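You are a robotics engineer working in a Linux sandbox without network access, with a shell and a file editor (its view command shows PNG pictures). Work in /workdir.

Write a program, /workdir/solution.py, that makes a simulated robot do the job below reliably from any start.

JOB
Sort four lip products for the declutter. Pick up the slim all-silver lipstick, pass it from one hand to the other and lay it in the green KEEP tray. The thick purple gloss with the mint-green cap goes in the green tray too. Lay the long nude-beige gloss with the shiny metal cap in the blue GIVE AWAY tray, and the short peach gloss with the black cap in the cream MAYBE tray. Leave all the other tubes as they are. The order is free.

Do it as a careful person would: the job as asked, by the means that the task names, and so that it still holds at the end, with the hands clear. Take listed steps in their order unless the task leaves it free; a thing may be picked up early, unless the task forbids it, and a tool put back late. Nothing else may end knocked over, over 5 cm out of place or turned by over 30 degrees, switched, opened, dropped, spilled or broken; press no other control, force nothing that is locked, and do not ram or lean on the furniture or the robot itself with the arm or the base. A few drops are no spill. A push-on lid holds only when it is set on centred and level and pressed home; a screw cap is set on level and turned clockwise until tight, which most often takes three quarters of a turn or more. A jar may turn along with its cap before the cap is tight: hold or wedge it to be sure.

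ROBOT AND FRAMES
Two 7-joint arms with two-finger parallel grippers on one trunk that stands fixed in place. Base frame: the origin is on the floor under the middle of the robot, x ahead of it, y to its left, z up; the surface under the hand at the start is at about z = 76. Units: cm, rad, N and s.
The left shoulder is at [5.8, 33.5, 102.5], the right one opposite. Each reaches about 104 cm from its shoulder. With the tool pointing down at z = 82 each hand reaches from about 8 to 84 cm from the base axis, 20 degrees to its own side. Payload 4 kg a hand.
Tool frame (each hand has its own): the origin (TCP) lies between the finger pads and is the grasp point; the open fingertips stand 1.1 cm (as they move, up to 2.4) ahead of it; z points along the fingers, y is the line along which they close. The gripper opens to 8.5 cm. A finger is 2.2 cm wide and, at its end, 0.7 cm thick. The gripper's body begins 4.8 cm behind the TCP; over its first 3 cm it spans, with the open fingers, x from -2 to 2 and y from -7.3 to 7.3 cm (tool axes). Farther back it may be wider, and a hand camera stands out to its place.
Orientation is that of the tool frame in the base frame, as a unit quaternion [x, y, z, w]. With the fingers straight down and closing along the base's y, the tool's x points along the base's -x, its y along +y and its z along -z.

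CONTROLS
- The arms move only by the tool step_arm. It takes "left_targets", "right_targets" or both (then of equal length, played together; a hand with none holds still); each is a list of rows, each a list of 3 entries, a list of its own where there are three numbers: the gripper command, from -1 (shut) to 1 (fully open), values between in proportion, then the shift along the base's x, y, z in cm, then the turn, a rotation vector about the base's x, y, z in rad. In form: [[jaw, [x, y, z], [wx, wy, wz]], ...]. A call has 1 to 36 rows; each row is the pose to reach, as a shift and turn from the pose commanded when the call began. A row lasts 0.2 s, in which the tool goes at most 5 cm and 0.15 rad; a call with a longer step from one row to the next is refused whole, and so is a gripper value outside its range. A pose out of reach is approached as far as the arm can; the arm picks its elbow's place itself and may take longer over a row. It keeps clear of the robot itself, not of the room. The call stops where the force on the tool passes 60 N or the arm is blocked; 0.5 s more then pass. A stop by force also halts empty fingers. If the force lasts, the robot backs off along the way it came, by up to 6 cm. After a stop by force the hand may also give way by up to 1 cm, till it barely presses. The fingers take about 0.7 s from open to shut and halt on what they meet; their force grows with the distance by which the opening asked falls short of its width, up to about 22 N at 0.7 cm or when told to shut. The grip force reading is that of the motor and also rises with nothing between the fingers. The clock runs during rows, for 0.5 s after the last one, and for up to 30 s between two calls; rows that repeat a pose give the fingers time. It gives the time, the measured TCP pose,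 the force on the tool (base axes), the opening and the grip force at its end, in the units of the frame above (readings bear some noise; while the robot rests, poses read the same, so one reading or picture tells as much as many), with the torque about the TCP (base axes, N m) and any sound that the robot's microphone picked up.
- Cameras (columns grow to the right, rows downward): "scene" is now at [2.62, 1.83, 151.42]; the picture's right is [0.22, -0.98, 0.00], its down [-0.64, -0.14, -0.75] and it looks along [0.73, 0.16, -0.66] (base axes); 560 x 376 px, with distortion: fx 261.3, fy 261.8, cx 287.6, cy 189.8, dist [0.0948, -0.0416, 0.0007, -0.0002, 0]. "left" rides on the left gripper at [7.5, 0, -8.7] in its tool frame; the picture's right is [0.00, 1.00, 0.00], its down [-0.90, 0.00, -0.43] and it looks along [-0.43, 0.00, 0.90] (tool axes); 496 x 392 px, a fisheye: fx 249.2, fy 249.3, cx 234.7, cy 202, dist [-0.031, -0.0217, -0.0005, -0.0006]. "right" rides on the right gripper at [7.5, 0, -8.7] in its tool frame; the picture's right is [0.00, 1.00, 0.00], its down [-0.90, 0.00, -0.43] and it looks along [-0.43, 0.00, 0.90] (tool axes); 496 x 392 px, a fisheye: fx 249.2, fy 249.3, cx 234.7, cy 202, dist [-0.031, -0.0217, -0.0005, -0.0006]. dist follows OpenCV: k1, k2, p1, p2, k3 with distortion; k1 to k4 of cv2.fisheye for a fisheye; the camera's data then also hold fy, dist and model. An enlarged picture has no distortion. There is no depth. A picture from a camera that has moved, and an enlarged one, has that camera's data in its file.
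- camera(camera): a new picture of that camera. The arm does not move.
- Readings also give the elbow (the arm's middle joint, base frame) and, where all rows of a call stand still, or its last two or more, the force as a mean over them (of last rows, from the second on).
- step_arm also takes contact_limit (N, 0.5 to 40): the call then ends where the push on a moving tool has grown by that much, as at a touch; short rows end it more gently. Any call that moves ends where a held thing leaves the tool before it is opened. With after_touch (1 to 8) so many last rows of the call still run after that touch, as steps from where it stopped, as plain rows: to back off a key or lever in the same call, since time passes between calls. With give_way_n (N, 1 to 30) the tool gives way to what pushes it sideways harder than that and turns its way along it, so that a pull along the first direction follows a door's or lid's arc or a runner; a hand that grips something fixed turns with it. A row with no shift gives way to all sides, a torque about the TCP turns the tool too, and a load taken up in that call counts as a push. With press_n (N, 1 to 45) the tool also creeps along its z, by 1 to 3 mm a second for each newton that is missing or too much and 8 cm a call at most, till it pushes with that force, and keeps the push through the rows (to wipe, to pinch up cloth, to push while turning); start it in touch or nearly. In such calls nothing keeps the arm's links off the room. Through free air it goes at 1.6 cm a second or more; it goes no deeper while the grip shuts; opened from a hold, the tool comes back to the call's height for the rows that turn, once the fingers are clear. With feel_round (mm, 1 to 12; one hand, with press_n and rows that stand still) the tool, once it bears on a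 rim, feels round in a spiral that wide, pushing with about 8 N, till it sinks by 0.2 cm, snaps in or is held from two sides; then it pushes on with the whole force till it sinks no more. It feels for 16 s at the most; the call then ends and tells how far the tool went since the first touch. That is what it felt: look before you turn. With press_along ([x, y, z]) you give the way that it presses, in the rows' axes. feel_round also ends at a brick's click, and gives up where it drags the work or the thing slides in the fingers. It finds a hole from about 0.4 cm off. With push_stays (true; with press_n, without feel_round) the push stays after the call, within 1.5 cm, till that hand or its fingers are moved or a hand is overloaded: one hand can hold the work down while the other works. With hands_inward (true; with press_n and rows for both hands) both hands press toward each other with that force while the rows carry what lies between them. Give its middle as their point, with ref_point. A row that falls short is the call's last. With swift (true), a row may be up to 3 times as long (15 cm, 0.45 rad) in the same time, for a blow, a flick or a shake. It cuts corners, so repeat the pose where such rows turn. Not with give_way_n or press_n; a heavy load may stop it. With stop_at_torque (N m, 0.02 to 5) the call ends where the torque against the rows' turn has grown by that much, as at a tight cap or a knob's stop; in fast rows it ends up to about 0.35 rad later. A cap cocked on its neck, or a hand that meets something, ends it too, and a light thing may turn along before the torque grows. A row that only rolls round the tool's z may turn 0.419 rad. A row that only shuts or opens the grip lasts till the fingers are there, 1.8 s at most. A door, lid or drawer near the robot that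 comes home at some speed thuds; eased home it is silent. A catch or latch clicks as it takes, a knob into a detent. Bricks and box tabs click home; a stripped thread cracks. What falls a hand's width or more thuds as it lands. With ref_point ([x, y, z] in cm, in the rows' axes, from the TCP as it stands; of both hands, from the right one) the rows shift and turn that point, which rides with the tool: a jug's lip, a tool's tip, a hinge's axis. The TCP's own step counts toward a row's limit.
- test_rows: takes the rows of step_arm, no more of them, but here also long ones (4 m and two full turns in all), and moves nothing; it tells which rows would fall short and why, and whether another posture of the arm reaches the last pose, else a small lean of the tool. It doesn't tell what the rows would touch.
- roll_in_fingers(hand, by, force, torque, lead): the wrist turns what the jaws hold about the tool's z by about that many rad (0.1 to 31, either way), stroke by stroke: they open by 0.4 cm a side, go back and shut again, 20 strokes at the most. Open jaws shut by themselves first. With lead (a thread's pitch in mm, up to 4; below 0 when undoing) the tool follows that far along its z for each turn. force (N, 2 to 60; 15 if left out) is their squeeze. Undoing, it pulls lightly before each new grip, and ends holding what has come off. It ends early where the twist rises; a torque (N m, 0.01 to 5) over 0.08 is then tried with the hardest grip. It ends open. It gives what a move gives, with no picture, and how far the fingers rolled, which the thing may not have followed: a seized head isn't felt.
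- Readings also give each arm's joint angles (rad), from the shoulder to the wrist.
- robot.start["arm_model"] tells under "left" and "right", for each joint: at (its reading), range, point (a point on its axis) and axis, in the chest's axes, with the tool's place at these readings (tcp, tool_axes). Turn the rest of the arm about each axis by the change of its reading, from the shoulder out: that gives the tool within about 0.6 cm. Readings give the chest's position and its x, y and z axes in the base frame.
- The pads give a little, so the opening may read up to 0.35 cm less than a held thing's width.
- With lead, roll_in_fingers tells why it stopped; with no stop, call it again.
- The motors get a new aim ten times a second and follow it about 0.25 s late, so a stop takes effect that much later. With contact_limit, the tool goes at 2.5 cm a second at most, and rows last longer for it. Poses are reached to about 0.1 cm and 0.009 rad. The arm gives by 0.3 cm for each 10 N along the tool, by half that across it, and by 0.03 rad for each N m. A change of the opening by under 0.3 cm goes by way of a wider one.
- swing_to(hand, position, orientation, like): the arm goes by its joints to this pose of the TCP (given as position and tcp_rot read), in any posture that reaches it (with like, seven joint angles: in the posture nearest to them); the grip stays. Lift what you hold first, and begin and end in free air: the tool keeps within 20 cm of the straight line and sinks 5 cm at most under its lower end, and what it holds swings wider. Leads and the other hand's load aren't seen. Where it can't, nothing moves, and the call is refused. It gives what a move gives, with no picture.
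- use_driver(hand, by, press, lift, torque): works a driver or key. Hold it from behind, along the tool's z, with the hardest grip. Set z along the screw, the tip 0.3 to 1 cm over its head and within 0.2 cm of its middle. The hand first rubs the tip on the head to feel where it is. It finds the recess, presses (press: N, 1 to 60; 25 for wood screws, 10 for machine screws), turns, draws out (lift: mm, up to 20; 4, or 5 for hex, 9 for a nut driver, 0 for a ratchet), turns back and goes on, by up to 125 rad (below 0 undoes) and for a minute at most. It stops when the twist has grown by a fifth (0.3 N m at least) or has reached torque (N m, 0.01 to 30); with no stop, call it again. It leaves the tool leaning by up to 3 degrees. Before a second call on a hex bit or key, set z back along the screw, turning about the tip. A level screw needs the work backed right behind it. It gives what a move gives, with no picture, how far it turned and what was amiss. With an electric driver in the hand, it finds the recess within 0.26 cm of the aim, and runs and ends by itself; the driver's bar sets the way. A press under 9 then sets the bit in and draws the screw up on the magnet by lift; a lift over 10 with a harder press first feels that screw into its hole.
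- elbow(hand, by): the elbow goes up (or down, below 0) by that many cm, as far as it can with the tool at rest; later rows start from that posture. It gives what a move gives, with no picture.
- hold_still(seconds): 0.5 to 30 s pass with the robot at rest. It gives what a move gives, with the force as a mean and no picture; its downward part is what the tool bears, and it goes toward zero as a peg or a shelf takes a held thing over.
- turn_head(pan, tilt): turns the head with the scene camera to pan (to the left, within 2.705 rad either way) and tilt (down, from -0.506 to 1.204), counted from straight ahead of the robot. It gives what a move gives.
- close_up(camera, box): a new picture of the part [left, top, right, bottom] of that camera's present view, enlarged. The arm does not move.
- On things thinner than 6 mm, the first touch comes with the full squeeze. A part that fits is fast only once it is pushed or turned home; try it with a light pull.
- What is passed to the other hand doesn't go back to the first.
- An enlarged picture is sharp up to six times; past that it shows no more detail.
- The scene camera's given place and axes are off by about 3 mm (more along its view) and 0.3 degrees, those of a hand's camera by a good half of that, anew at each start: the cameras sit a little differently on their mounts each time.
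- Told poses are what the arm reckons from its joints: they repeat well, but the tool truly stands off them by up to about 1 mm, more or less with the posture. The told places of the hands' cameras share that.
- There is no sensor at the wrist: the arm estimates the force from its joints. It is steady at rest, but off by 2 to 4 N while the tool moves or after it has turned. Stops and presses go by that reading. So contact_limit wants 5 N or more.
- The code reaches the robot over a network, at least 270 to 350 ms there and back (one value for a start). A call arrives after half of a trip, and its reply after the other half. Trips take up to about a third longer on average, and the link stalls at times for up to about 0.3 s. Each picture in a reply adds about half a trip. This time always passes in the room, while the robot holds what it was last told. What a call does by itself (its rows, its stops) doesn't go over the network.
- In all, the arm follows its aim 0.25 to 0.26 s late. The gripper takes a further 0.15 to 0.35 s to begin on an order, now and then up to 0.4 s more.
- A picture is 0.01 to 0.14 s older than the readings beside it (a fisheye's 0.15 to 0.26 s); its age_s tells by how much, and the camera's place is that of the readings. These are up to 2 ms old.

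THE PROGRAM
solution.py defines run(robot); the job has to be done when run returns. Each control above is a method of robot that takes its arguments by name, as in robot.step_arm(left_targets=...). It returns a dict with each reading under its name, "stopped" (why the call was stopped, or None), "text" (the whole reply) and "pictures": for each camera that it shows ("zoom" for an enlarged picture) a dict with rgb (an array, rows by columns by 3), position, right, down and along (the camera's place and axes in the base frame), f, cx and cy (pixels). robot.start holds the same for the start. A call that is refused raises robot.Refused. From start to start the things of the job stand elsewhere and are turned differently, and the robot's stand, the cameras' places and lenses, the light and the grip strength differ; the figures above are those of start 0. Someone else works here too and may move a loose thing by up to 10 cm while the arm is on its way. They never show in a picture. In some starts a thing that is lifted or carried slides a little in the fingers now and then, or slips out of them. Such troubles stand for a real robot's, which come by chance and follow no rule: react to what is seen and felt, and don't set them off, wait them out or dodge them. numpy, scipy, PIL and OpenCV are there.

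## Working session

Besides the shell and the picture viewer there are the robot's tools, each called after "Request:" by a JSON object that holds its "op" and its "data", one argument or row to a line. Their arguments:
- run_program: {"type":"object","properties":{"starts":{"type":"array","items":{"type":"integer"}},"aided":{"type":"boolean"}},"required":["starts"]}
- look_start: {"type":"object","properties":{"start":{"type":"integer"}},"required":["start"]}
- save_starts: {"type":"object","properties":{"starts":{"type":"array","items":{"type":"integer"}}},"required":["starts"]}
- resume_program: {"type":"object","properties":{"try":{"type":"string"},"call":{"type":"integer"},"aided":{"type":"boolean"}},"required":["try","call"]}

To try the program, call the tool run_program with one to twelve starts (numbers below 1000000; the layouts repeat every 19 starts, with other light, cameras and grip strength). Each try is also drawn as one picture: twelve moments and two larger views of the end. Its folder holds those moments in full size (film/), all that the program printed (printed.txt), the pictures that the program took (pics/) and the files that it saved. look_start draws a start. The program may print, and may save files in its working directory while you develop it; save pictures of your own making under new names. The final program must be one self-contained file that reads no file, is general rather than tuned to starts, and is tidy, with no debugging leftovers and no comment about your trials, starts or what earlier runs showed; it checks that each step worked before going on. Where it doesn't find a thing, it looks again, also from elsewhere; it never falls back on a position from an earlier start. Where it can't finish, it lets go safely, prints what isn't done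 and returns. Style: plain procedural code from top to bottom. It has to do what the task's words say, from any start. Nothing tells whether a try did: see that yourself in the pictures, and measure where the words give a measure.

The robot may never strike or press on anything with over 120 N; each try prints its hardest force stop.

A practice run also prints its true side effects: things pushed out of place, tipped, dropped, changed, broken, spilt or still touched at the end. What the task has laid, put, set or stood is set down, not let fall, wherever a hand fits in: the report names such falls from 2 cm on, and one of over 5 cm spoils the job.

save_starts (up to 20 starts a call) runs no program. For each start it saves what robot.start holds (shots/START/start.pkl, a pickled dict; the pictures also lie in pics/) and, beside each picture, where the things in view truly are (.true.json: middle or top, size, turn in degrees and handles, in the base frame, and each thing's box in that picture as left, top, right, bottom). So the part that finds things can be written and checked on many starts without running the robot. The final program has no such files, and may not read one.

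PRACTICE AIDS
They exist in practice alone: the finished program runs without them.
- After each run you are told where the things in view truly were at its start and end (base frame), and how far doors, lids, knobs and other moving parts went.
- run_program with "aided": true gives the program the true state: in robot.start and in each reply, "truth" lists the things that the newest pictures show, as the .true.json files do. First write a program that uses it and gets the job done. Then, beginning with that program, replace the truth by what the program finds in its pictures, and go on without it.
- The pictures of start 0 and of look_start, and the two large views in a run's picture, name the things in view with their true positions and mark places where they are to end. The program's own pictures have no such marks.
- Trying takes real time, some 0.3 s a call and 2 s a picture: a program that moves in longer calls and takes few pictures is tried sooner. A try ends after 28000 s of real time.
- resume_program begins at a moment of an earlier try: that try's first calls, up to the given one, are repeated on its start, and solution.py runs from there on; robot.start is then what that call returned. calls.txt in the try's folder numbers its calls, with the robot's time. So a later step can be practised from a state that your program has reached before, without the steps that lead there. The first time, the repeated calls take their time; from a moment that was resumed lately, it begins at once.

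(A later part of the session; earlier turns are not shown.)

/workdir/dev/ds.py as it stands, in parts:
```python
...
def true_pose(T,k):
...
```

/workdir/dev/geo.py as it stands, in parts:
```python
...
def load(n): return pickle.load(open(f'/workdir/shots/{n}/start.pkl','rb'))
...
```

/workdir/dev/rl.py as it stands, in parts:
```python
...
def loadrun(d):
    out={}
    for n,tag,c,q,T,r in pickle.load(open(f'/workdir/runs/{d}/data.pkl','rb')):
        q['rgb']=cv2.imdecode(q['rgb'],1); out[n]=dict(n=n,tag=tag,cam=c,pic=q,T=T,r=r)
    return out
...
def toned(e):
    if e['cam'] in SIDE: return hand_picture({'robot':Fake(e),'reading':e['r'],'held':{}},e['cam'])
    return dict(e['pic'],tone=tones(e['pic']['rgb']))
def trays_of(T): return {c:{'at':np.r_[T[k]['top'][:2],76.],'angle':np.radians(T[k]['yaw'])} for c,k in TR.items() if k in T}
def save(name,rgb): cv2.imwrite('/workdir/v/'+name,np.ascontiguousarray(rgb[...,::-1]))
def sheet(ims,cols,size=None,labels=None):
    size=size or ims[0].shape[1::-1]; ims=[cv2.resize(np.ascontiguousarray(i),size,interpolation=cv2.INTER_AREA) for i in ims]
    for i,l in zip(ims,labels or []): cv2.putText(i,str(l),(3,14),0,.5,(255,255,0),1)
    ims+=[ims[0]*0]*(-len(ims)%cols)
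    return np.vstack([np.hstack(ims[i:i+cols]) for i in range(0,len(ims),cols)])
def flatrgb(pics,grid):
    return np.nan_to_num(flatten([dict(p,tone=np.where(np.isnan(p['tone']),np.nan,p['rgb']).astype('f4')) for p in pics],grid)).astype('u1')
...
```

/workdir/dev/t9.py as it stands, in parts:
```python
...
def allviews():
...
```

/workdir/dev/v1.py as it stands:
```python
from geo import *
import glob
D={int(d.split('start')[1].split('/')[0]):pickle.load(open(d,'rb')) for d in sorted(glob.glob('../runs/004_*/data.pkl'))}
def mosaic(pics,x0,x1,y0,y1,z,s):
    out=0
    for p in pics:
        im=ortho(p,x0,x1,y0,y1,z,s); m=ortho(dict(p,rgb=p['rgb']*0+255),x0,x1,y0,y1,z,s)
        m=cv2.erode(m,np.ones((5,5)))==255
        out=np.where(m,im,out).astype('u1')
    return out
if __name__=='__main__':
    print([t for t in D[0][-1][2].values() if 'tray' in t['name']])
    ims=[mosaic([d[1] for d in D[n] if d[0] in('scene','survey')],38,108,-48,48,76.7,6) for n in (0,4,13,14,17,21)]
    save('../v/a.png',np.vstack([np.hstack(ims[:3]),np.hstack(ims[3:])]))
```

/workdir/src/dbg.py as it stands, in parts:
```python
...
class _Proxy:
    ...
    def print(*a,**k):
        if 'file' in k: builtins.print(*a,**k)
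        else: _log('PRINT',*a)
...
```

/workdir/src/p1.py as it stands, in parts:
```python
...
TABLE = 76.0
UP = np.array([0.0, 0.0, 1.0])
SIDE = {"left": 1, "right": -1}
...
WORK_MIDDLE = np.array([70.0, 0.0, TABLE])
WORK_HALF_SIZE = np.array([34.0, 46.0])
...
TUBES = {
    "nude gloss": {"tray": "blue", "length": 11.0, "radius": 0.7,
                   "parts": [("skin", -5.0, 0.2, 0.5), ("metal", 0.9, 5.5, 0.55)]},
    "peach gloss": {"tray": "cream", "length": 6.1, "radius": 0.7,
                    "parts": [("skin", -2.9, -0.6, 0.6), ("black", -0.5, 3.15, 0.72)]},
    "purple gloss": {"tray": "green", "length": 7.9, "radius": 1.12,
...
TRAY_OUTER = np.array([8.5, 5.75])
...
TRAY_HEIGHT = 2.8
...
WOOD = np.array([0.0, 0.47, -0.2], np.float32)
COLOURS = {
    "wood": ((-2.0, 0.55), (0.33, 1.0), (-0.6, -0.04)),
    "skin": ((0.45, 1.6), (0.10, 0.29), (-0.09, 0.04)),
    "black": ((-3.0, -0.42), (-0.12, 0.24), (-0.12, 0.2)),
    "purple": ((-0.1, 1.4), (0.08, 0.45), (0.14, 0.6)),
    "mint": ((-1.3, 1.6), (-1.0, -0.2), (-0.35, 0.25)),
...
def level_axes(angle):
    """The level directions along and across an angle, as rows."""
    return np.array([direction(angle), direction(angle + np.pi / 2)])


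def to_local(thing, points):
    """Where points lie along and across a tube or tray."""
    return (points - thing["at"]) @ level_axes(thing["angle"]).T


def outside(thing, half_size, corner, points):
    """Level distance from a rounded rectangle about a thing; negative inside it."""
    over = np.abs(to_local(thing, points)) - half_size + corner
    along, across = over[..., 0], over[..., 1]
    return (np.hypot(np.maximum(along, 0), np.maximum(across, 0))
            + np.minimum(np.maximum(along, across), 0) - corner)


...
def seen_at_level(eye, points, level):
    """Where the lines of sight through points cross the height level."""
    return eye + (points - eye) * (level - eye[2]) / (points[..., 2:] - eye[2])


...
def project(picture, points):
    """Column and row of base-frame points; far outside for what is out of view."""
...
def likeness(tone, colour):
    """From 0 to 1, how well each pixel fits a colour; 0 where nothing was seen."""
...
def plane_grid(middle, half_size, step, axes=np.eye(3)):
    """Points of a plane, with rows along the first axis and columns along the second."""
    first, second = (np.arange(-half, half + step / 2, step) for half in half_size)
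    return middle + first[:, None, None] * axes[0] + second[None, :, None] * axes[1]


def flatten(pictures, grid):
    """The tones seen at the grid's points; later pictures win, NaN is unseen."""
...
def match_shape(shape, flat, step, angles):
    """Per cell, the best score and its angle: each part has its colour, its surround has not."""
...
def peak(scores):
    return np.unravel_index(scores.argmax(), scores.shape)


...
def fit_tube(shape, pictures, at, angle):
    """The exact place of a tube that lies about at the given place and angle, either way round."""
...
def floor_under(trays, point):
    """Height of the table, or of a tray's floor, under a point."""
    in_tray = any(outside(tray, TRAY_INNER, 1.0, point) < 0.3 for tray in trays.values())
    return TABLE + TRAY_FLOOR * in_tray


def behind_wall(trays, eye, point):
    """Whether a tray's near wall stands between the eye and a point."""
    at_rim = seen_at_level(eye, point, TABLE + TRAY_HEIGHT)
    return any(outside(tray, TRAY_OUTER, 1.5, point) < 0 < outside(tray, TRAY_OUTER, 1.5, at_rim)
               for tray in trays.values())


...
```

```bash
cd /workdir/dev && cat > t10.py <<'E'
from ds import *
ims=[]
for d in ('010_start1','010_start3','010_start12','009_start21'):
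    R=loadrun(d); n=min(k for k in R if R[k]['cam']=='scene' and k+4 in R and R[k+1]['cam']=='zoom')
    pics=[toned(R[n+i]) for i in range(5)]
    c=true_pose(R[n+4]['T'],'silver')[0]
    ims.append(flatrgb(pics,plane_grid(c,(18,24),.07))[::-1,::-1])
save('a.png',sheet(ims,2))
E
python t10.py; cat ../runs/010_start1/log.txt | cut -c1-170 | head -120
```

```text
[8 t17] tray 5 green [85.22 28.45] 20 err [ 0.52 -0.25  0.53]
[8 t17] tray 5 cream [83.94  7.46] 164 err [ 0.44 -0.44 -0.28]
[8 t17] tray 5 blue [ 84.41 -18.86] 9 err [ 0.51 -0.56  0.66]
[8 t17] find5 nude gloss [ 53.36 -13.61  76.7 ] -84 s0.97 err [0.57 0.24] 0 z76.7 tilt90
[8 t17] grasp left c3.6 p45 ends0 mid[-0.69  0.    2.03] ax[0.71 0.   0.71] tray 3.8
[8 t17] grasp right c1.0 p20 ends0 mid[-0.25  0.    2.13] ax[-0.94 -0.   -0.34] tray 3.8
[10 t34] find1 nude gloss [ 52.74 -12.88  76.7 ] -83 s0.83 err [-0.23 -0.3 ] 1 z76.7 tilt90
[10 t34] grasp right c1.0 p20 ends0 mid[-0.25  0.    2.13] ax[-0.94 -0.   -0.34] tray 3.8
[15 t43] jaw right 0.30 w 1.37 F 40.6 [2.5, 0.3, -0.2] [ 52.76 -13.46  78.88]
[16 t45] place right c0.1 [ 83.93 -18.96  79.19  12.    20.     0.  ]
[18 t50] tray 1 blue [ 84.17 -18.04] 8 err [ 0.27  0.26 -0.43]
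[18 t50] place right c0.1 [ 83.69 -18.14  79.19  12.    20.     0.  ]
[21 t57] jaw right 2.10 w 2.04 F 0.1 [0.4, -2.5, -0.1] [ 83.65 -18.06  79.18]
[24 t61] find1 nude gloss [ 83.84 -17.88  77.1 ] -168 s0.51 err [ 0.18 -0.19] 0 z77.1 tilt90
[31 t68] find5 peach gloss [60.26 22.29 76.7 ] 52 s0.83 err [ 0.21 -0.35] 1 z76.7 tilt90
[31 t68] grasp left c7.4 p0 ends1 mid[0.6  0.   1.29] ax[ 0 -1  0] tray 8.5
[31 t68] grasp right c42.7 p35 ends0 mid[1.04 0.   3.24] ax[0.82 0.   0.57] tray 2.8
[33 t86] find1 peach gloss [59.69 22.31 76.7 ] 50 s0.81 err [-0.13  0.1 ] -1 z76.7 tilt90
[33 t86] grasp left c5.6 p0 ends1 mid[0.6  0.   1.29] ax[ 0 -1  0] tray 8.5
[38 t100] jaw left 5.00 w 6.17 F 41.0 [2.5, 1.4, 1.8] [59.29 22.76 78.06]
[39 t102] place left c2.2 [ 80.83   8.44  78.51 -54.    25.     0.  ]
[41 t108] tray 1 cream [83.47  7.74] 165 err [-0.03 -0.16  0.64]
[41 t108] place left c2.1 [ 80.93   8.52  78.51 -54.    25.     0.  ]
[44 t116] jaw left 6.80 w 6.84 F 0.1 [-0.8, -2.0, 0.1] [80.89  8.57 78.49]
[47 t120] find1 peach gloss None true (array([81.49,  7.99, 77.1 ]), np.float64(0.6283185307179586), 90)
[54 t126] find5 purple gloss [ 68.31 -11.55  77.12] 83 s0.72 err [-0.4  -0.65] 7 z77.1 tilt90
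[54 t126] grasp left c4.1 p45 ends0 mid[1.02 0.   3.12] ax[-0.71 -0.   -0.71] tray 4.640000000000001
[54 t126] grasp right c8.3 p0 ends0 mid[-2.    0.    1.42] ax[1. 0. 0.] table 4.640000000000001
[57 t143] find1 purple gloss [ 67.62 -11.27  77.12] 76 s0.94 err [-0.29  0.08] 0 z77.1 tilt90
[57 t143] grasp left c4.5 p45 ends0 mid[-0.39  0.    1.71] ax[-0.71 -0.   -0.71] tray 4.640000000000001
[62 t153] jaw left 1.14 w 2.33 F 41.0 [1.0, 0.2, 3.2] [ 67.91 -10.19  78.65]
[63 t155] place left c0.9 [ 87.23  29.93  79.01 -30.    45.     0.  ]
[65 t160] tray 1 green [84.76 28.41] 19 err [ 0.06 -0.29  0.36]
[65 t160] place left c0.9 [ 86.79  29.87  79.01 -30.    45.     0.  ]
[68 t167] jaw left 2.94 w 2.93 F 0.0 [-1.7, -1.3, 1.9] [86.81 29.86 79.02]
[71 t171] find1 purple gloss [87.51 29.43 77.52] 149 s0.83 err [-0.06  0.12] -1 z77.5 tilt90
[78 t178] find5 silver lipstick [63.25  2.29 76.62] 69 s0.88 err [-0.23 -0.45] 1 z76.6 tilt90
[78 t178] grasp left c6.2 p0 ends0 mid[0.   0.   1.94] ax[-1. -0. -0.] table 3.6399999999999997
[78 t178] grasp right c2.3 p5 ends0 mid[-2.69  0.    1.8 ] ax[1.   0.   0.09] hand 3.6399999999999997
[80 t195] find1 silver lipstick [62.63  2.7  76.62] 68 s0.88 err [-0.08  0.27] 0 z76.6 tilt90
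[80 t195] grasp right c2.3 p5 ends0 mid[-2.69  0.    1.8 ] ax[1.   0.   0.09] hand 3.6399999999999997
[85 t205] jaw right 0.14 w 1.25 F 40.7 [0.1, -0.9, -3.0] [63.61  4.97 78.7 ]
[86 t206] INHAND right silver lipstick [ 0.15 -0.31  1.26] dtilt -20 w 1.25
[88 t218] INHAND right silver lipstick [ 0.31 -0.19  1.46] dtilt -14 w 1.25
[89 t224] INHAND right silver lipstick [ 0.31 -0.18  1.47] dtilt -14 w 1.25
[90 t224] INHAND right silver lipstick [ 0.31 -0.18  1.47] dtilt -14 w 1.25
[91 t226] INHAND right silver lipstick [ 0.3  -0.18  1.48] dtilt -14 w 1.25
[92 t229] INHAND right silver lipstick [ 0.27 -0.32  1.74] dtilt -17 w 1.25
[92 t229] move off left [0.02 0.2  0.2  0.   0.   0.01] goal [48.07  1.72 82.72  0.    0.   -0.79] [-0.208, 0.885, -0.648, 1.902, -0.777, 0.398, 0.515]
[93 t231] INHAND right silver lipstick [ 0.35 -0.26  1.7 ] dtilt -16 w 1.25
[93 t231] move off left [-0.01 -0.16 -0.22 -0.   -0.   -0.  ] goal [48.09  1.92 82.92  0.    0.   -0.78] [-0.209, 0.895, -0.653, 1.901, -0.778, 0.393, 0.522]
[93 t231] jaw left 0.14 w 0.0 F 33.2 [-0.8, 1.2, -2.7] [48.08  1.76 82.7 ]
[94 t233] INHAND right silver lipstick [ 0.72 -0.81  2.8 ] dtilt -25 w 1.25
[94 t233] jaw left 3.24 w 3.29 F 0.1 [-0.7, -0.9, -1.0] [48.09  1.77 82.74]
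[94 t233] PRINT Trying again: the left hand has not got the silver lipstick.
[95 t235] INHAND right silver lipstick [ 0.74 -0.78  2.77] dtilt -24 w 1.25
[96 t239] place right c0.0 [50.    2.52 78.65 90.    5.    0.  ]
[98 t248] INHAND right silver lipstick [ 0.44 -0.4   2.  ] dtilt -33 w 1.25
[99 t251] move off right [ 0.01  0.04  0.2  -0.   -0.01  0.  ] goal [50.    2.52 78.65  1.57  0.09  0.  ] [0.417, 0.892, -0.405, 1.435, 0.335, 0.834, 0.674]
[100 t253] jaw right 1.94 w 1.92 F 0.1 [0.4, 1.8, -1.7] [50.01  2.55 78.86]
[101 t254] move off right [-0.02  0.02 -0.16 -0.   -0.    0.  ] goal [50.    2.52 82.15  1.57  0.09  0.  ] [0.407, 0.843, -0.424, 1.421, 0.318, 0.892, 0.682]
[109 t261] find5 silver lipstick None true (array([50.  ,  0.15, 76.6 ]), np.float64(1.5707963267948966), 90)
[109 t261] find5 silver lipstick [ 53.03 -39.28  76.62] 168 s0.57 err [34.53  3.03] -102 z76.6 tilt90
[109 t261] grasp left c9.0 p55 ends0 mid[-0.79  0.    2.01] ax[-0.57 -0.   -0.82] table 3.6399999999999997
[109 t261] grasp right c2.3 p0 ends0 mid[-2.7   0.    1.94] ax[-1. -0. -0.] hand 3.6399999999999997
[111 t283] find1 silver lipstick [ 52.44 -38.16  76.62] -11 s0.58 err [33.41  2.44] 79 z76.6 tilt90
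[111 t283] grasp right c6.6 p0 ends0 mid[-2.7   0.    1.94] ax[1. 0. 0.] hand 3.6399999999999997
[116 t293] jaw right 0.14 w 1.39 F 41.0 [0.8, -1.4, 2.5] [ 54.71 -38.59  78.59]
[117 t295] MOVED makeup brush [56.0, -38.9, 77.6] [56.1, -38.9, 81.4] -10.0 -10.0
[117 t295] INHAND right silver lipstick [ -8.47 -32.26   4.06] dtilt -0 w 1.39
[118 t306] MOVED makeup brush [56.1, -38.9, 81.4] [47.9, 12.5, 80.8] -10.0 -10.0
[119 t307] INHAND right silver lipstick [ 9.15 10.9  -6.64] dtilt -10 w 1.39
[120 t312] INHAND right silver lipstick [ 9.15 10.89 -6.65] dtilt -10 w 1.39
[121 t312] INHAND right silver lipstick [ 9.15 10.89 -6.65] dtilt -10 w 1.39
[122 t314] INHAND right silver lipstick [ 9.16 10.9  -6.64] dtilt -10 w 1.39
[123 t316] INHAND right silver lipstick [ 9.15 10.89 -6.65] dtilt -10 w 1.39
[124 t318] INHAND right silver lipstick [ 9.22 10.91 -6.66] dtilt -11 w 1.39
[124 t318] move off left [-0.08 -0.01  0.1  -0.02  0.01 -0.  ] goal [42.13 15.72 82.74  0.01 -0.   -0.79] [-0.489, 0.78, -0.503, 2.129, -0.89, 0.581, 0.937]
[124 t318] jaw left 0.14 w 1.32 F 40.3 [-1.1, -2.3, 2.3] [42.05 15.71 82.84]
[125 t320] MOVED makeup brush [47.8, 12.6, 80.8] [47.9, 12.8, 80.5] -10.0 -8.0
[125 t320] INHAND left silver lipstick [ 5.97  6.61 12.97] dtilt -10 w 1.25
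[125 t320] jaw right 2.84 w 2.83 F 0.1 [-0.1, 0.9, 0.8] [46.56 12.09 81.84]
[126 t323] INHAND left silver lipstick [ 5.97  6.61 12.97] dtilt -10 w 1.25
[127 t326] place left c1.4 [ 80.66  28.13  79.15 -18.    15.     0.  ]
[128 t334] MOVED makeup brush [47.9, 12.8, 80.4] [86.8, 25.7, 80.9] -8.0 -14.0
[128 t334] INHAND left silver lipstick [-23.32  36.15  -1.78] dtilt 0 w 1.25
[129 t334] INHAND left silver lipstick [-23.32  36.15  -1.78] dtilt 0 w 1.25
[129 t334] tray 1 green [84.6  28.53] 20 err [-0.1  -0.17  0.82]
[129 t334] place left c1.3 [ 80.35  28.31  79.15 -18.    15.     0.  ]
[130 t336] MOVED makeup brush [86.8, 25.7, 80.9] [86.5, 25.9, 80.9] -14.0 -14.0
[130 t336] INHAND left silver lipstick [-23.11  36.15  -1.44] dtilt 0 w 1.25
[131 t339] MOVED makeup brush [86.5, 25.9, 80.9] [86.5, 26.0, 78.8] -14.0 -14.0
[131 t339] INHAND left silver lipstick [-22.39  36.03  -5.17] dtilt 0 w 1.25
[131 t339] move off left [ 0.05 -0.02  0.37  0.01  0.01  0.  ] goal [80.35 28.31 79.15 -0.31  0.26  0.  ] [0.113, 1.107, 0.225, 0.866, -0.335, 0.941, 0.438]
[132 t342] MOVED makeup brush [86.5, 26.0, 78.8] [86.5, 27.6, 79.1] -14.0 -7.0
[132 t342] jaw left 1.94 w 1.92 F 0.1 [0.9, 1.3, 0.2] [80.37 28.32 79.53]
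[133 t344] move off left [-0.01 -0.01 -0.4  -0.   -0.01 -0.  ] goal [80.35 28.31 82.65 -0.31  0.26  0.  ] [0.108, 1.089, 0.229, 0.806, -0.321, 1.035, 0.426]
[135 t346] find1 silver lipstick [83.59 27.68 77.02] 178 s0.49 err [ 27.53 -33.59] 88 z76.6 tilt90
[142 t353] PRINT Not done: set()
[142 t353] END real 356 cpu 72
```

View /workdir/v/a.png

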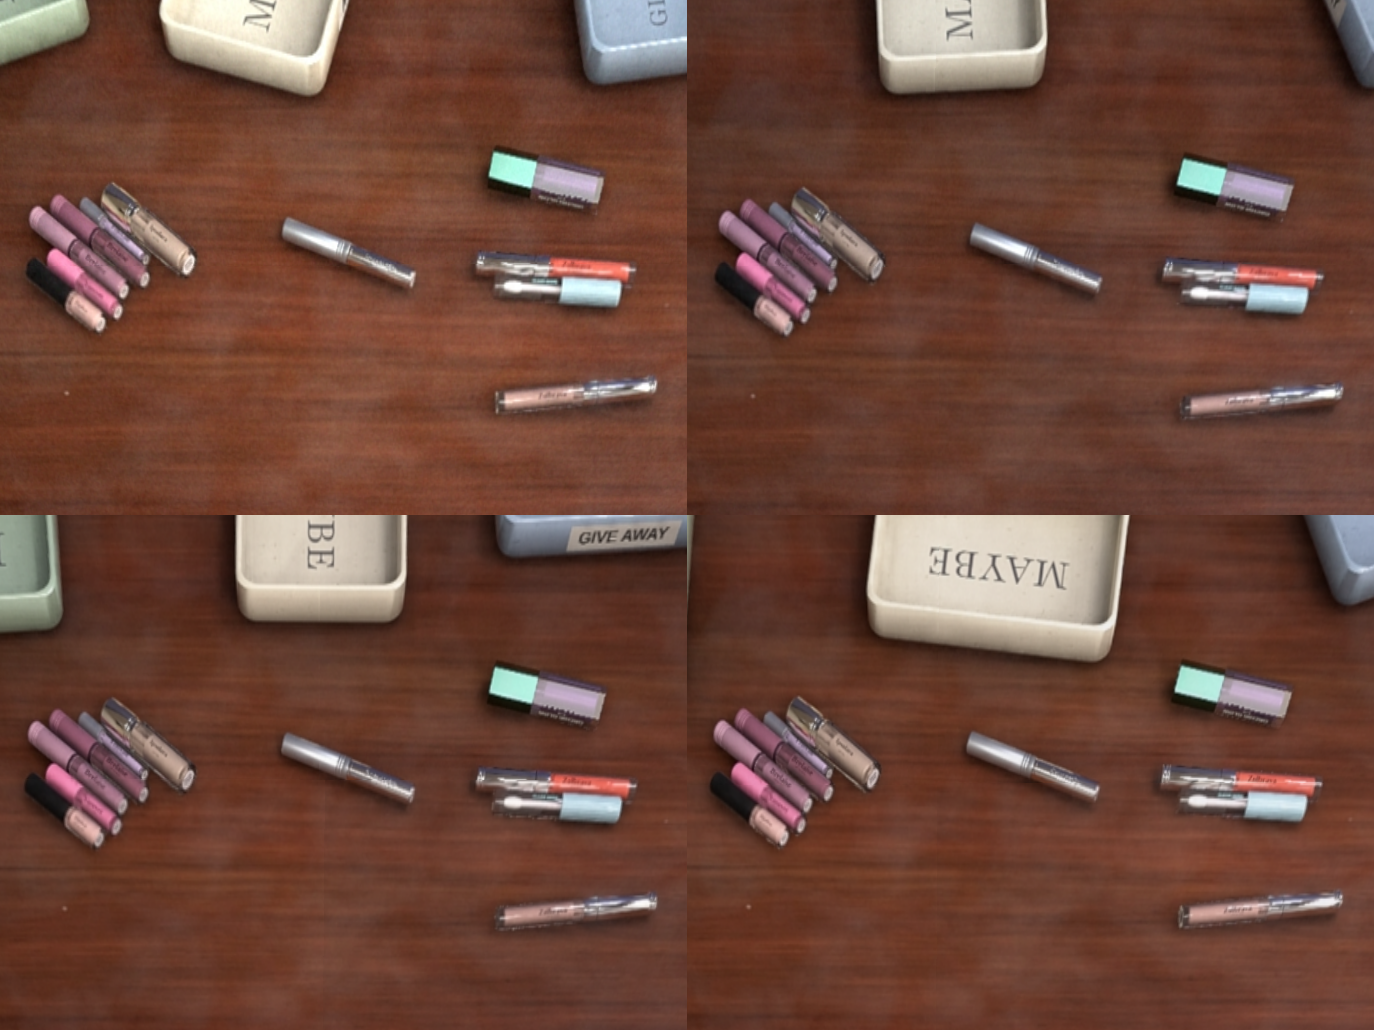

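View /workdir/start0/pics/000_scene.png

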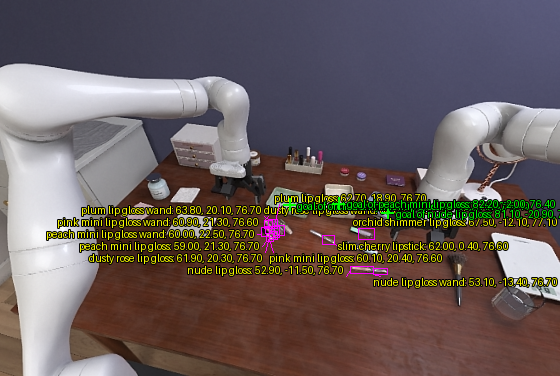

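```bash
cd /workdir/dev && cat > t11.py <<'E'
from ds import *
ims=[];lab=[]
for d in sys.argv[1:]:
    R=loadrun(d)
    last=[toned(R[n]) for n in sorted(R)[-5:]]; T=R[max(R)]['T']
    for c,t in trays_of(T).items(): ims.append(flatrgb(last,plane_grid(t['at']+UP,(7,10),.08,level_axes(t['angle']+np.pi/2)))); lab.append(c)
    ns=[n for n in R if R[n]['cam'] in SIDE and R[n]['tag'].startswith('lay_in_tray') and R[n]['r'][R[n]['cam']+'_grip_width']>8]
    for n in (ns[:2]+ns[-1:]+[None]*3)[:3]:
        if n is None: ims.append(ims[-1]*0); lab.append(''); continue
        e=R[n]; t=min(trays_of(e['T']).values(),key=lambda t:np.linalg.norm(t['at']-e['r'][e['cam']+'_position']))
        ims.append(flatrgb([toned(e)],plane_grid(t['at']+UP,(7,10),.08,level_axes(t['angle']+np.pi/2)))); lab.append(n)
save('a.png',sheet(ims,6,None,lab))
E
python t11.py 009_start0 009_start21 010_start3 010_start5 010_start7 010_start10 010_start11 010_start13
```

```text
(no output)
```

View /workdir/v/a.png

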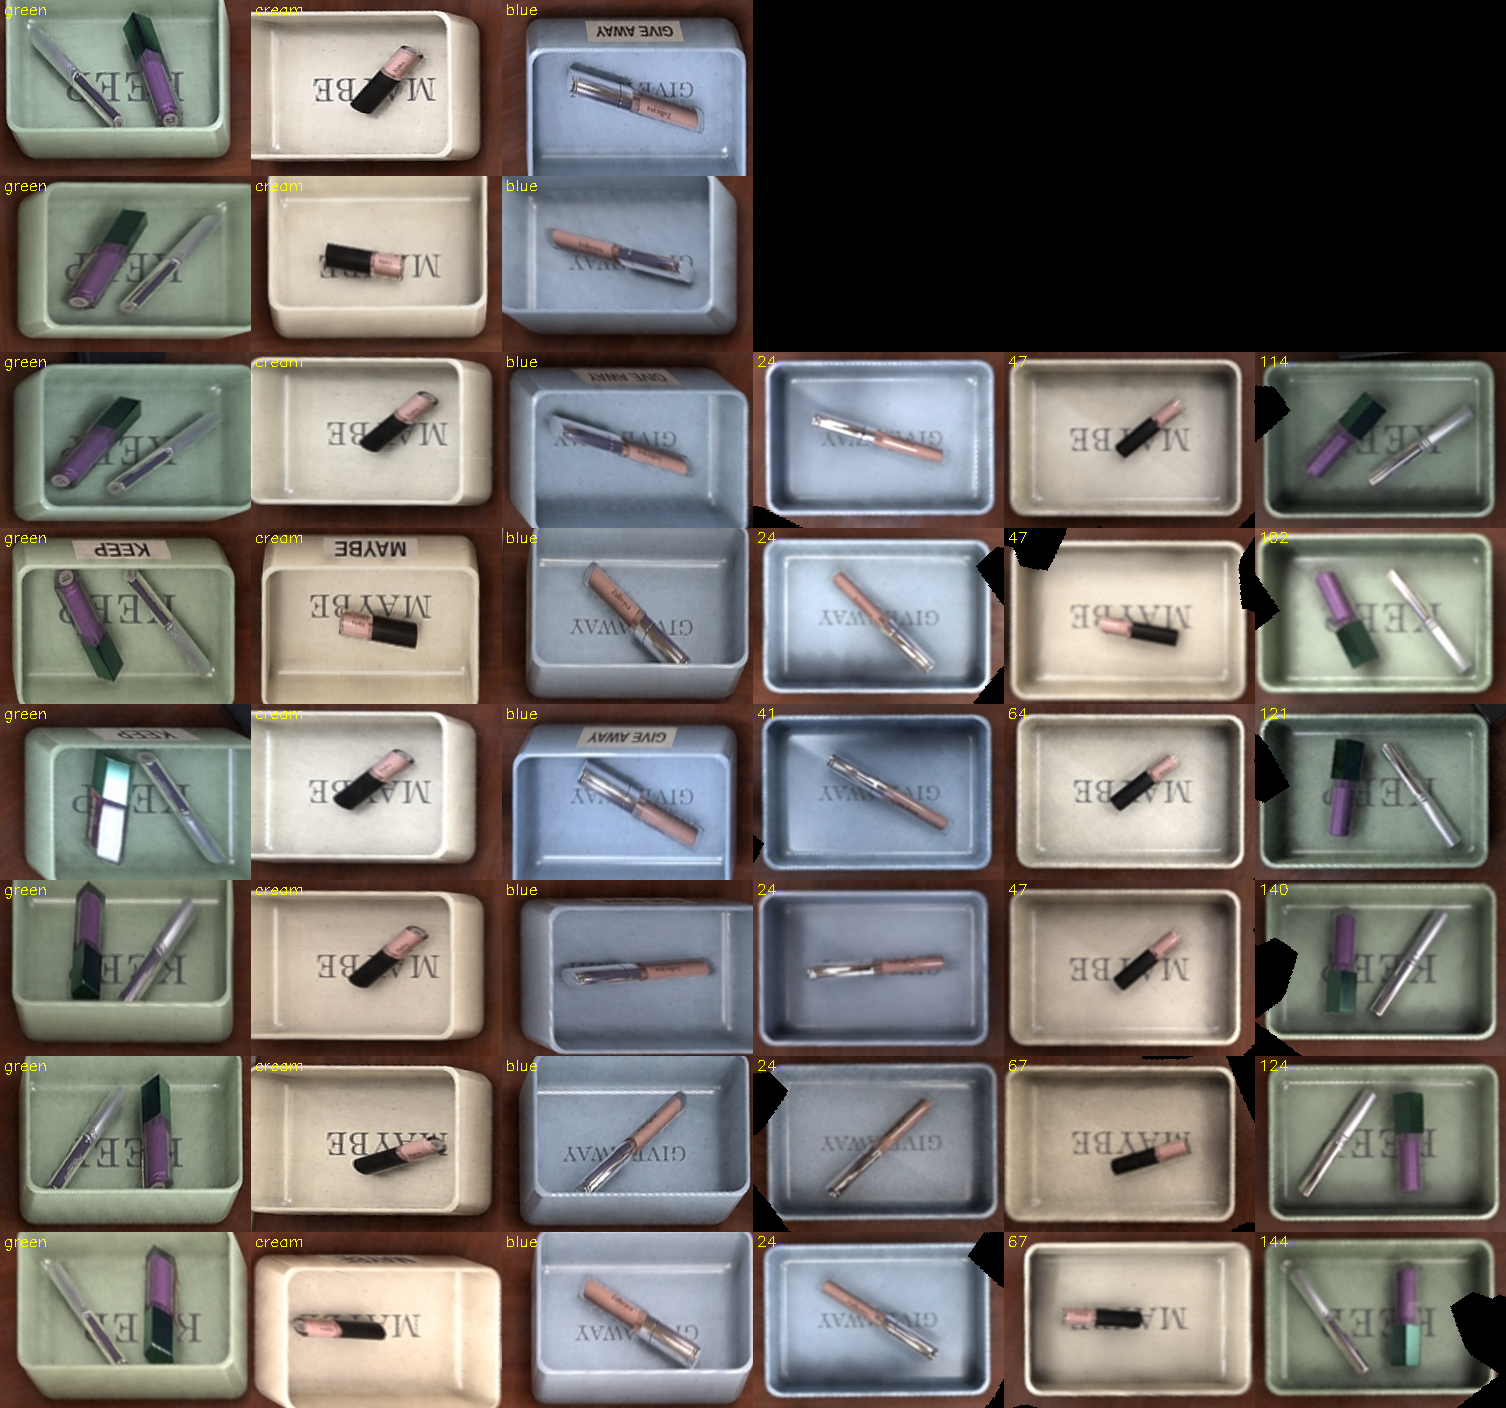

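```bash
cd /workdir/dev && cat > t12.py <<'E'
from t9 import *
def silhouette(picture, points):
    column, row = project(picture, points)
    pixels = np.rint(np.column_stack([column, row])[column > -1e3]).astype(np.int32)
    mask = np.zeros(picture["rgb"].shape[:2], np.uint8)
    return cv2.fillConvexPoly(mask, cv2.convexHull(pixels), 1) if len(pixels) else mask
def without_trays(picture, trays):
    tone = picture["tone"].copy()
    for tray in trays.values():
        foot = plane_grid(tray["at"], TRAY_OUTER+.5, 0.5, level_axes(tray["angle"])).reshape(-1, 3)
        covered = (silhouette(picture, np.vstack([foot, foot + TRAY_HEIGHT * UP])) > 0) & (likeness(tone,'wood')<.5)&~np.isnan(tone[...,0])
        if covered.any():
            own = np.median(tone[covered], axis=0)
            tone[covered & (np.linalg.norm((tone - own) / (1.2, 0.075, 0.075), axis=2) < 1)] = WOOD
    return dict(picture,tone=tone)
def show(flat):
    L,rg,bg=np.moveaxis(np.nan_to_num(flat),2,0); g=L+4.3-(rg+bg)/3
    return np.clip(np.exp(np.dstack([g+rg,g,g+bg]))-8,0,255).astype('u1')
if __name__=='__main__':
  ims=[];lab=[]
  for d in sys.argv[1:]:
    R=loadrun(d); T=R[max(R)]['T']
    last=[without_trays(toned(R[n]),trays_of(T)) for n in sorted(R)[-5:]]
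    for c,t in trays_of(T).items(): ims.append(show(flatten(last,plane_grid(t['at']+UP,(7,10),.08,level_axes(t['angle']+np.pi/2))))); lab.append(c)
    ns=[n for n in R if R[n]['cam'] in SIDE and R[n]['tag'].startswith('lay_in_tray') and R[n]['r'][R[n]['cam']+'_grip_width']>8]
    for n in (ns[:2]+ns[-1:]+[None]*3)[:3]:
        if n is None: ims.append(ims[-1]*0); lab.append(''); continue
        e=R[n]; t=min(trays_of(e['T']).values(),key=lambda t:np.linalg.norm(t['at']-e['r'][e['cam']+'_position']))
        ims.append(show(flatten([without_trays(toned(e),trays_of(e['T']))],plane_grid(t['at']+UP,(7,10),.08,level_axes(t['angle']+np.pi/2))))); lab.append(n)
  save('a.png',sheet(ims,6,None,lab))
E
python t12.py 010_start3 010_start5 010_start7 010_start10 010_start11 010_start13
```

```text
(no output)
```

View /workdir/v/a.png

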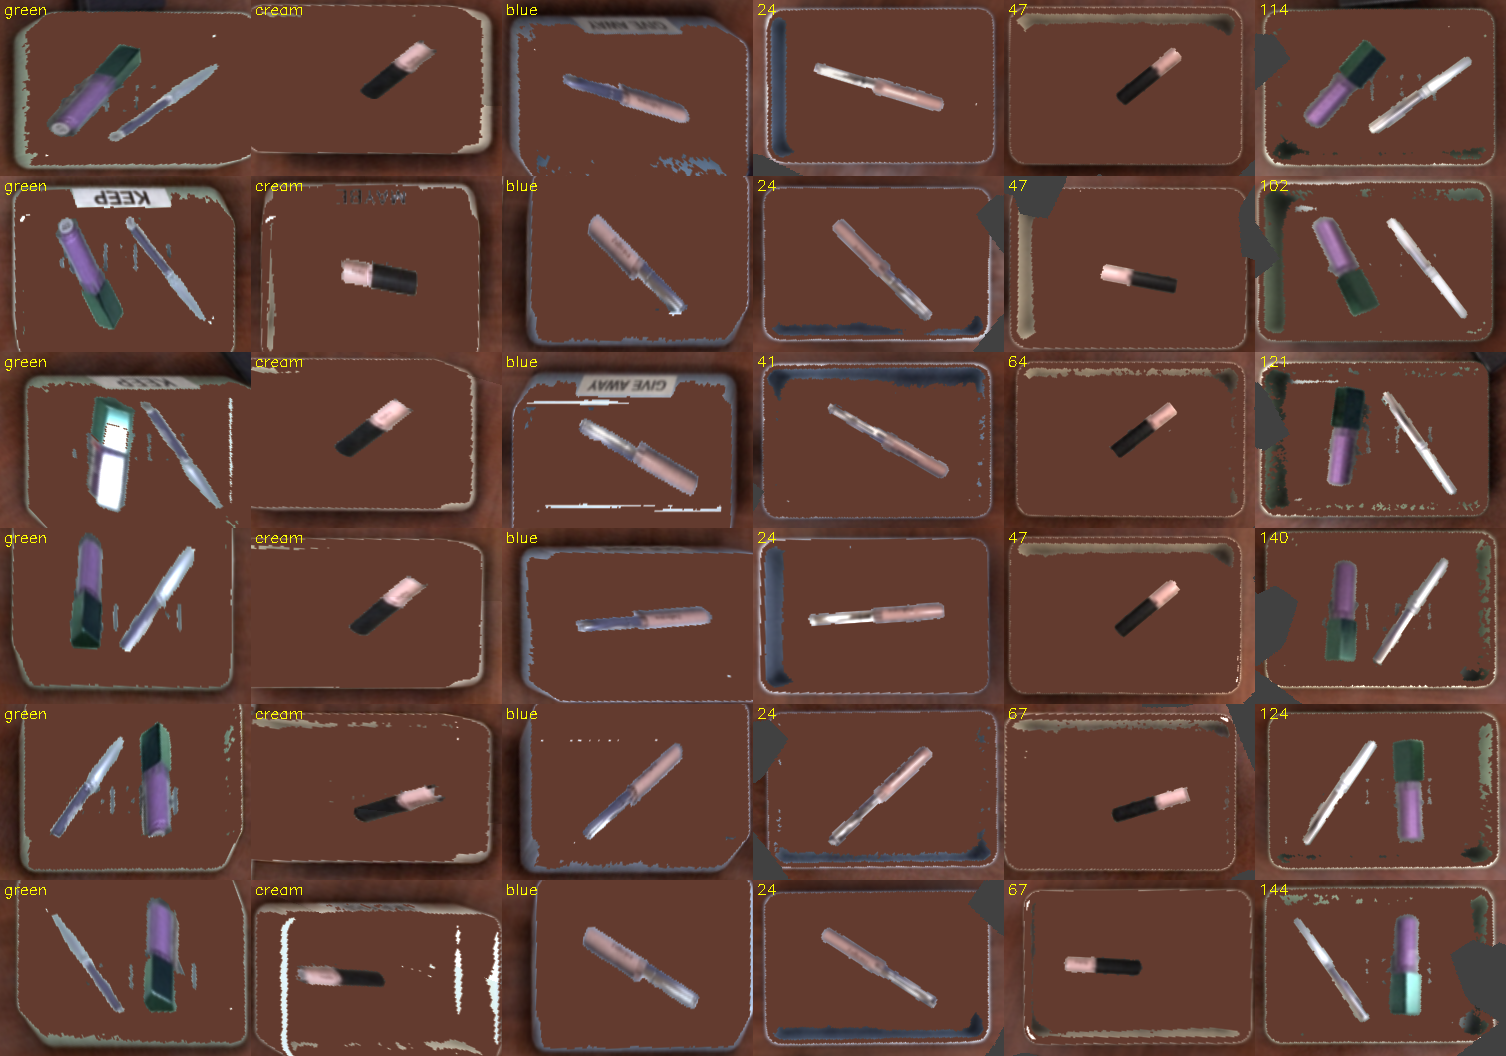

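```bash
cd /workdir/dev && cat > t13.py <<'E'
from t12 import *
import multiprocessing as mp
COLOURS['satin']=((0.45, 1.8), (-0.03, 0.14), (-0.04, 0.13))
def cands(name,pictures,trays,middle,half_size):
    shape = TUBES[name]
    eye = np.asarray(pictures[0]["position"])
    grid = plane_grid(np.append(middle[:2], TABLE + shape["radius"]), np.add(half_size, 5), 0.25)
    scores, angles = match_shape(shape, flatten(pictures, grid), 0.25, np.radians(range(0, 360, 6)))
    scores *= (np.abs(grid - middle)[..., :2] < half_size).all(axis=2)
    for _ in range(8):
        cell = peak(scores)
        if scores[cell] < 0.24: break
        level = floor_under(trays, grid[cell]) + shape["radius"]
        tube = fit_tube(shape, pictures, seen_at_level(eye, grid[cell], level), angles[cell])
        tube["name"] = name; tube['coarse']=scores[cell]
        if not behind_wall(trays, eye, tube["at"]): yield tube
        scores[outside({"at": grid[cell], "angle": angles[cell]}, (5, 1.2), 0, grid) < 0] = 0
def job(v):
    cv2.setNumThreads(1)
    d,n,tag,es,T=v; out=[]
    T={k:(dict(t,top=t['centre'][:2]+[76.4]) if 'tray' in k and 'top' not in t else t) for k,t in T.items()}
    trays=trays_of(T); pics=[without_trays(toned(e),trays) for e in es]
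    if tag=='survey': mid,half=WORK_MIDDLE,WORK_HALF_SIZE
    else: mid,half=seen_at_level(np.array(pics[0]['position']),np.add(pics[0]['position'],pics[0]['along']),TABLE),(12,12)
    for k,name in FULL.items():
        tp=true_pose(T,k)
        rec=dict(d=d,n=n,tag=tag,k=k,tp=tp,vis=tp is not None and (abs(tp[0]-mid)[:2]<half).all(),off=tp and np.linalg.norm((tp[0]-mid)[:2]),c=[],trays=trays)
        for t in cands(name,pics,trays,mid,half):
            what='?'
            for o in list(OBJ)+['brush']:
                p=true_pose(T,o)
                if p and abs(to_local(t,p[0])[0])<4 and abs(to_local(t,p[0])[1])<1.5: what=o; break
            t['what']=what; t['flat']=flatten(pics,plane_grid(t["at"], (8, 4.5), 0.1, level_axes(t["angle"]))).astype('f2')
            rec['c'].append(t)
        out.append(rec)
    return out
if __name__=='__main__':
    V=[v for v in allviews() if v[2]=='survey' or 'pick_up' in v[2] or 'close_looks' in v[2] or (v[2].startswith('lay_in_tray') and v[3][0]['r'][v[3][0]['cam']+'_grip_width']>8)]
    print(len(V),sum(v[2]=='survey' for v in V),flush=True)
    with mp.Pool(2) as p: R=sum(p.map(job,V,1),[])
    pickle.dump(R,open('cands.pkl','wb'))
E
time python t13.py
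```

```text
250 86
real	9m19.966s
user	18m1.387s
sys	0m7.912s
```

```bash
cd /workdir/dev && cat > t14.py <<'E'
from t13 import *
R=pickle.load(open('cands.pkl','rb'))
A,C=np.meshgrid(np.arange(-8,8.05,.1),np.arange(-4.5,4.55,.1),indexing='ij')
def feats(t):
    s=TUBES[t['name']]; flat=t['flat'].astype('f4'); f=[t['score']]; slim=[]
    for colour,a,b,h in s['parts']:
        seen=likeness(flat,colour)
        for lo,hi in ((a,(a+b)/2),((a+b)/2,b)):
            st=(A>lo)&(A<hi); slim.append(seen[st&(abs(C)<h)].mean()-max(seen[st&(sg*C>s['radius']+.2)].mean() for sg in (1,-1)))
        f+=list(np.nanmedian(flat[(A>a)&(A<b)&(abs(C)<.7*h)],axis=0))
    wood=likeness(flat,'wood'); L=s['length']/2; other=(1-wood)*~np.isnan(flat[...,0])
    w=lambda m,c,h:m[(abs(A-c)<h)&(abs(C)<.35)].mean()
    return f+[min(slim),max(w(wood,s['parts'][0][1]+.6,.4),w(wood,s['parts'][1][2]-.6,.4)),max(w(other,-L-1.2,.5),w(other,L+1.2,.5))]
if __name__=='__main__':
  import warnings; warnings.simplefilter('ignore')
  rows={}
  for r in R:
    for t in r['c']:
        intray=floor_under(r['trays'],t['at'])>76.1
        f=feats(t)
        if t['what']==r['k'] and (t is not max((u for u in r['c'] if u['what']==r['k']),key=lambda u:u['score']) or (r['tag']!='survey' and r['off']>6)): continue
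        if t['what']!=r['k'] and (t['score']<(.25 if intray else .42) or f[7]<.1): continue
        rows.setdefault((r['k'],'tray' if intray else 'table',t['what'],'S' if r['tag']=='survey' else 'H'),[]).append(f)
  for k,v in sorted(rows.items()):
    v=np.array(v); print(*k,len(v)); print('   ',np.nanmin(v,0)); 
    if len(v)>1: print('   ',np.nanmax(v,0))
E
python t14.py
```

```text
nude table ? H 7
    [ 0.43  0.72  0.07 -0.08  0.25  0.07 -0.08  0.22  0.    0.  ]
    [ 0.49  1.01  0.19 -0.07  1.    0.18  0.09  0.42  0.87  1.  ]
nude table ? S 40
    [ 0.42  0.63  0.03 -0.05  0.25 -0.03 -0.05  0.12  0.    0.  ]
    [0.65 1.07 0.23 0.01 1.38 0.13 0.15 0.32 1.   1.  ]
nude table clear H 12
    [ 0.42  0.3   0.09 -0.07  0.86 -0.05 -0.01  0.11  0.    0.  ]
    [ 0.58  0.78  0.19 -0.03  1.04 -0.03  0.03  0.47  1.    0.  ]
nude table nude H 28
    [ 0.73  0.57  0.12 -0.07  0.43  0.02 -0.    0.58  0.    0.  ]
    [ 0.86  0.8   0.26 -0.01  0.66  0.08  0.08  0.81  0.12  0.21]
nude table nude S 35
    [ 0.83  0.75  0.17 -0.09  0.39  0.01 -0.05  0.7   0.    0.  ]
    [0.98 1.03 0.26 0.01 0.86 0.1  0.06 0.96 0.04 0.  ]
nude table pearl H 16
    [ 0.42  0.63  0.15 -0.09  0.18  0.13 -0.05  0.1   0.57  0.  ]
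    [ 0.56  0.81  0.19 -0.07  0.48  0.2   0.08  0.43  1.    0.05]
nude table pearl S 104
    [ 0.43  0.8   0.09 -0.05  0.28  0.08 -0.04  0.11  0.37  0.  ]
    [ 0.61  1.1   0.12 -0.01  1.05  0.14  0.16  0.35  1.    0.  ]
nude table silver H 63
    [ 0.48  0.2   0.04 -0.05  0.54 -0.01 -0.05  0.23  0.    0.  ]
    [0.82 1.   0.13 0.09 1.23 0.07 0.08 0.59 1.   0.79]
nude table silver S 73
    [ 0.43  0.55  0.01 -0.07  1.03 -0.05 -0.06  0.18  0.04  0.  ]
    [0.68 0.94 0.08 0.04 1.28 0.04 0.1  0.4  0.75 0.  ]
nude tray ? S 18
    [ 0.41  0.41  0.11 -0.11  0.25  0.07 -0.07  0.26  0.07  0.51]
    [ 0.47  0.59  0.15 -0.09  0.38  0.09 -0.03  0.4   0.49  0.99]
nude tray brush H 1
    [ 0.42  0.47  0.07 -0.04  0.39  0.03 -0.02  0.23  0.18  1.  ]
nude tray nude H 8
    [ 0.8   0.68  0.18 -0.04  0.62  0.03 -0.02  0.56  0.    0.  ]
    [ 0.94  0.88  0.24 -0.01  0.92  0.08  0.03  0.86  0.11  0.48]
nude tray nude S 51
    [ 0.61  0.68  0.19 -0.02  0.25 -0.01  0.03  0.29  0.    0.  ]
    [0.95 0.84 0.21 0.03 0.92 0.05 0.28 0.92 0.04 0.03]
nude tray silver H 6
    [ 0.4   0.51  0.05 -0.04  0.96 -0.02 -0.    0.18  0.32  0.  ]
    [0.57 0.83 0.09 0.03 1.25 0.02 0.05 0.44 0.55 0.49]
peach table peach H 30
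    [ 0.54  0.78  0.03 -0.04 -0.86  0.03 -0.    0.35  0.    0.  ]
    [ 0.85  1.    0.27 -0.   -0.6   0.17  0.04  0.8   0.03  0.  ]
peach table peach S 47
    [ 0.68  0.97  0.09  0.01 -0.8  -0.02  0.05  0.5   0.    0.  ]
    [ 0.9   1.23  0.2   0.07 -0.55  0.05  0.12  0.89  0.01  0.06]
peach tray peach H 8
    [ 0.75  0.83  0.21 -0.06 -0.73  0.04 -0.04  0.49  0.    0.  ]
    [ 0.87  1.07  0.27 -0.01 -0.45  0.14  0.01  0.75  0.01  0.  ]
peach tray peach S 39
    [ 0.7   0.87  0.16 -0.03 -0.72 -0.01 -0.    0.55  0.    0.  ]
    [ 0.92  1.13  0.22  0.04 -0.3   0.08  0.05  0.93  0.01  0.31]
purple table purple H 35
    [ 0.81  0.22  0.25  0.27 -0.64 -0.36 -0.12  0.54  0.    0.  ]
    [ 0.97  0.69  0.36  0.41 -0.05 -0.27  0.03  0.98  0.    0.  ]
purple table purple S 62
    [ 0.7   0.71  0.05  0.13  0.94 -0.39 -0.15  0.44  0.    0.  ]
    [ 0.91  1.15  0.27  0.27  1.35 -0.2   0.1   0.86  0.    0.  ]
purple tray purple H 12
    [ 0.83  0.37  0.25  0.31 -0.67 -0.38 -0.16  0.69  0.    0.  ]
    [ 0.95  0.74  0.31  0.38  0.61 -0.29  0.07  0.92  0.    0.31]
purple tray purple S 24
    [ 0.43  0.42  0.03  0.09 -0.5  -0.45 -0.07  0.26  0.    0.  ]
    [ 0.93  0.7   0.25  0.47  0.82 -0.38  0.14  0.93  0.02  1.  ]
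silver table ? S 74
    [ 0.49  0.31  0.   -0.05  0.58 -0.01 -0.05  0.19  0.    0.  ]
    [0.68 1.07 0.11 0.15 1.07 0.11 0.03 0.55 1.   1.  ]
silver table brush H 2
    [ 0.42  0.09  0.04 -0.02  0.15  0.04 -0.01  0.21  0.    1.  ]
    [ 0.48  0.11  0.05 -0.01  0.25  0.04 -0.01  0.24  0.03  1.  ]
silver table clear H 21
    [ 0.42  0.26  0.05 -0.05  0.73 -0.09 -0.02  0.18  0.    0.  ]
    [ 0.71  0.85  0.15 -0.    1.01  0.04  0.03  0.53  1.    0.  ]
silver table nude H 11
    [ 0.44  0.51  0.12 -0.03  0.24  0.04 -0.1   0.11  0.    0.51]
    [0.62 0.64 0.2  0.02 0.64 0.29 0.06 0.59 1.   1.  ]
silver table nude S 27
    [ 0.53  0.4   0.03 -0.05  0.64  0.03 -0.04  0.13  0.    0.74]
    [0.75 0.84 0.19 0.05 1.03 0.18 0.05 0.7  1.   1.  ]
silver table pearl H 2
    [ 0.46  0.57  0.14 -0.08  0.67  0.15 -0.07  0.1   0.    0.  ]
    [ 0.46  1.04  0.15 -0.06  0.89  0.17  0.02  0.34  1.    0.65]
silver table pearl S 76
    [ 0.5   0.32  0.07 -0.02  0.96  0.08 -0.04  0.27  0.11  0.  ]
    [0.69 0.71 0.12 0.15 1.08 0.11 0.01 0.55 1.   0.51]
silver table silver H 38
    [ 0.71  0.72  0.02 -0.05  0.73 -0.   -0.05  0.54  0.    0.  ]
    [0.88 1.04 0.1  0.03 1.13 0.09 0.03 0.87 0.03 0.  ]
silver table silver S 75
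    [ 0.81  0.57  0.   -0.04  0.97 -0.06 -0.05  0.72  0.    0.  ]
    [0.96 0.94 0.08 0.07 1.2  0.04 0.11 0.94 0.   0.  ]
silver tray ? S 6
    [ 0.73  0.55  0.03 -0.03  0.61  0.03 -0.02  0.51  0.04  0.73]
    [ 0.75  0.61  0.03 -0.02  0.65  0.04 -0.02  0.63  0.16  1.  ]
silver tray brush H 1
    [ 0.55  0.18  0.05 -0.02  0.34  0.04 -0.04  0.26  0.64  0.99]
silver tray nude H 12
    [ 0.49  0.49  0.03 -0.03  0.57  0.03 -0.04  0.22  0.    0.4 ]
    [0.63 0.99 0.23 0.04 0.86 0.23 0.03 0.52 1.   1.  ]
silver tray nude S 32
    [ 0.47  0.25 -0.    0.01  0.65  0.01 -0.01  0.1   0.    0.04]
    [0.63 0.69 0.18 0.25 0.85 0.21 0.05 0.53 0.98 1.  ]
silver tray silver H 7
    [ 0.73  0.63  0.01 -0.04  0.84 -0.01 -0.    0.57  0.    0.  ]
    [0.86 1.09 0.08 0.05 1.18 0.04 0.04 0.8  0.32 0.37]
silver tray silver S 2
    [ 0.44  0.61 -0.04  0.1   1.07 -0.08  0.09  0.25  0.    0.  ]
    [ 0.63  1.23 -0.03  0.22  1.23 -0.06  0.12  0.41  0.    0.  ]
```

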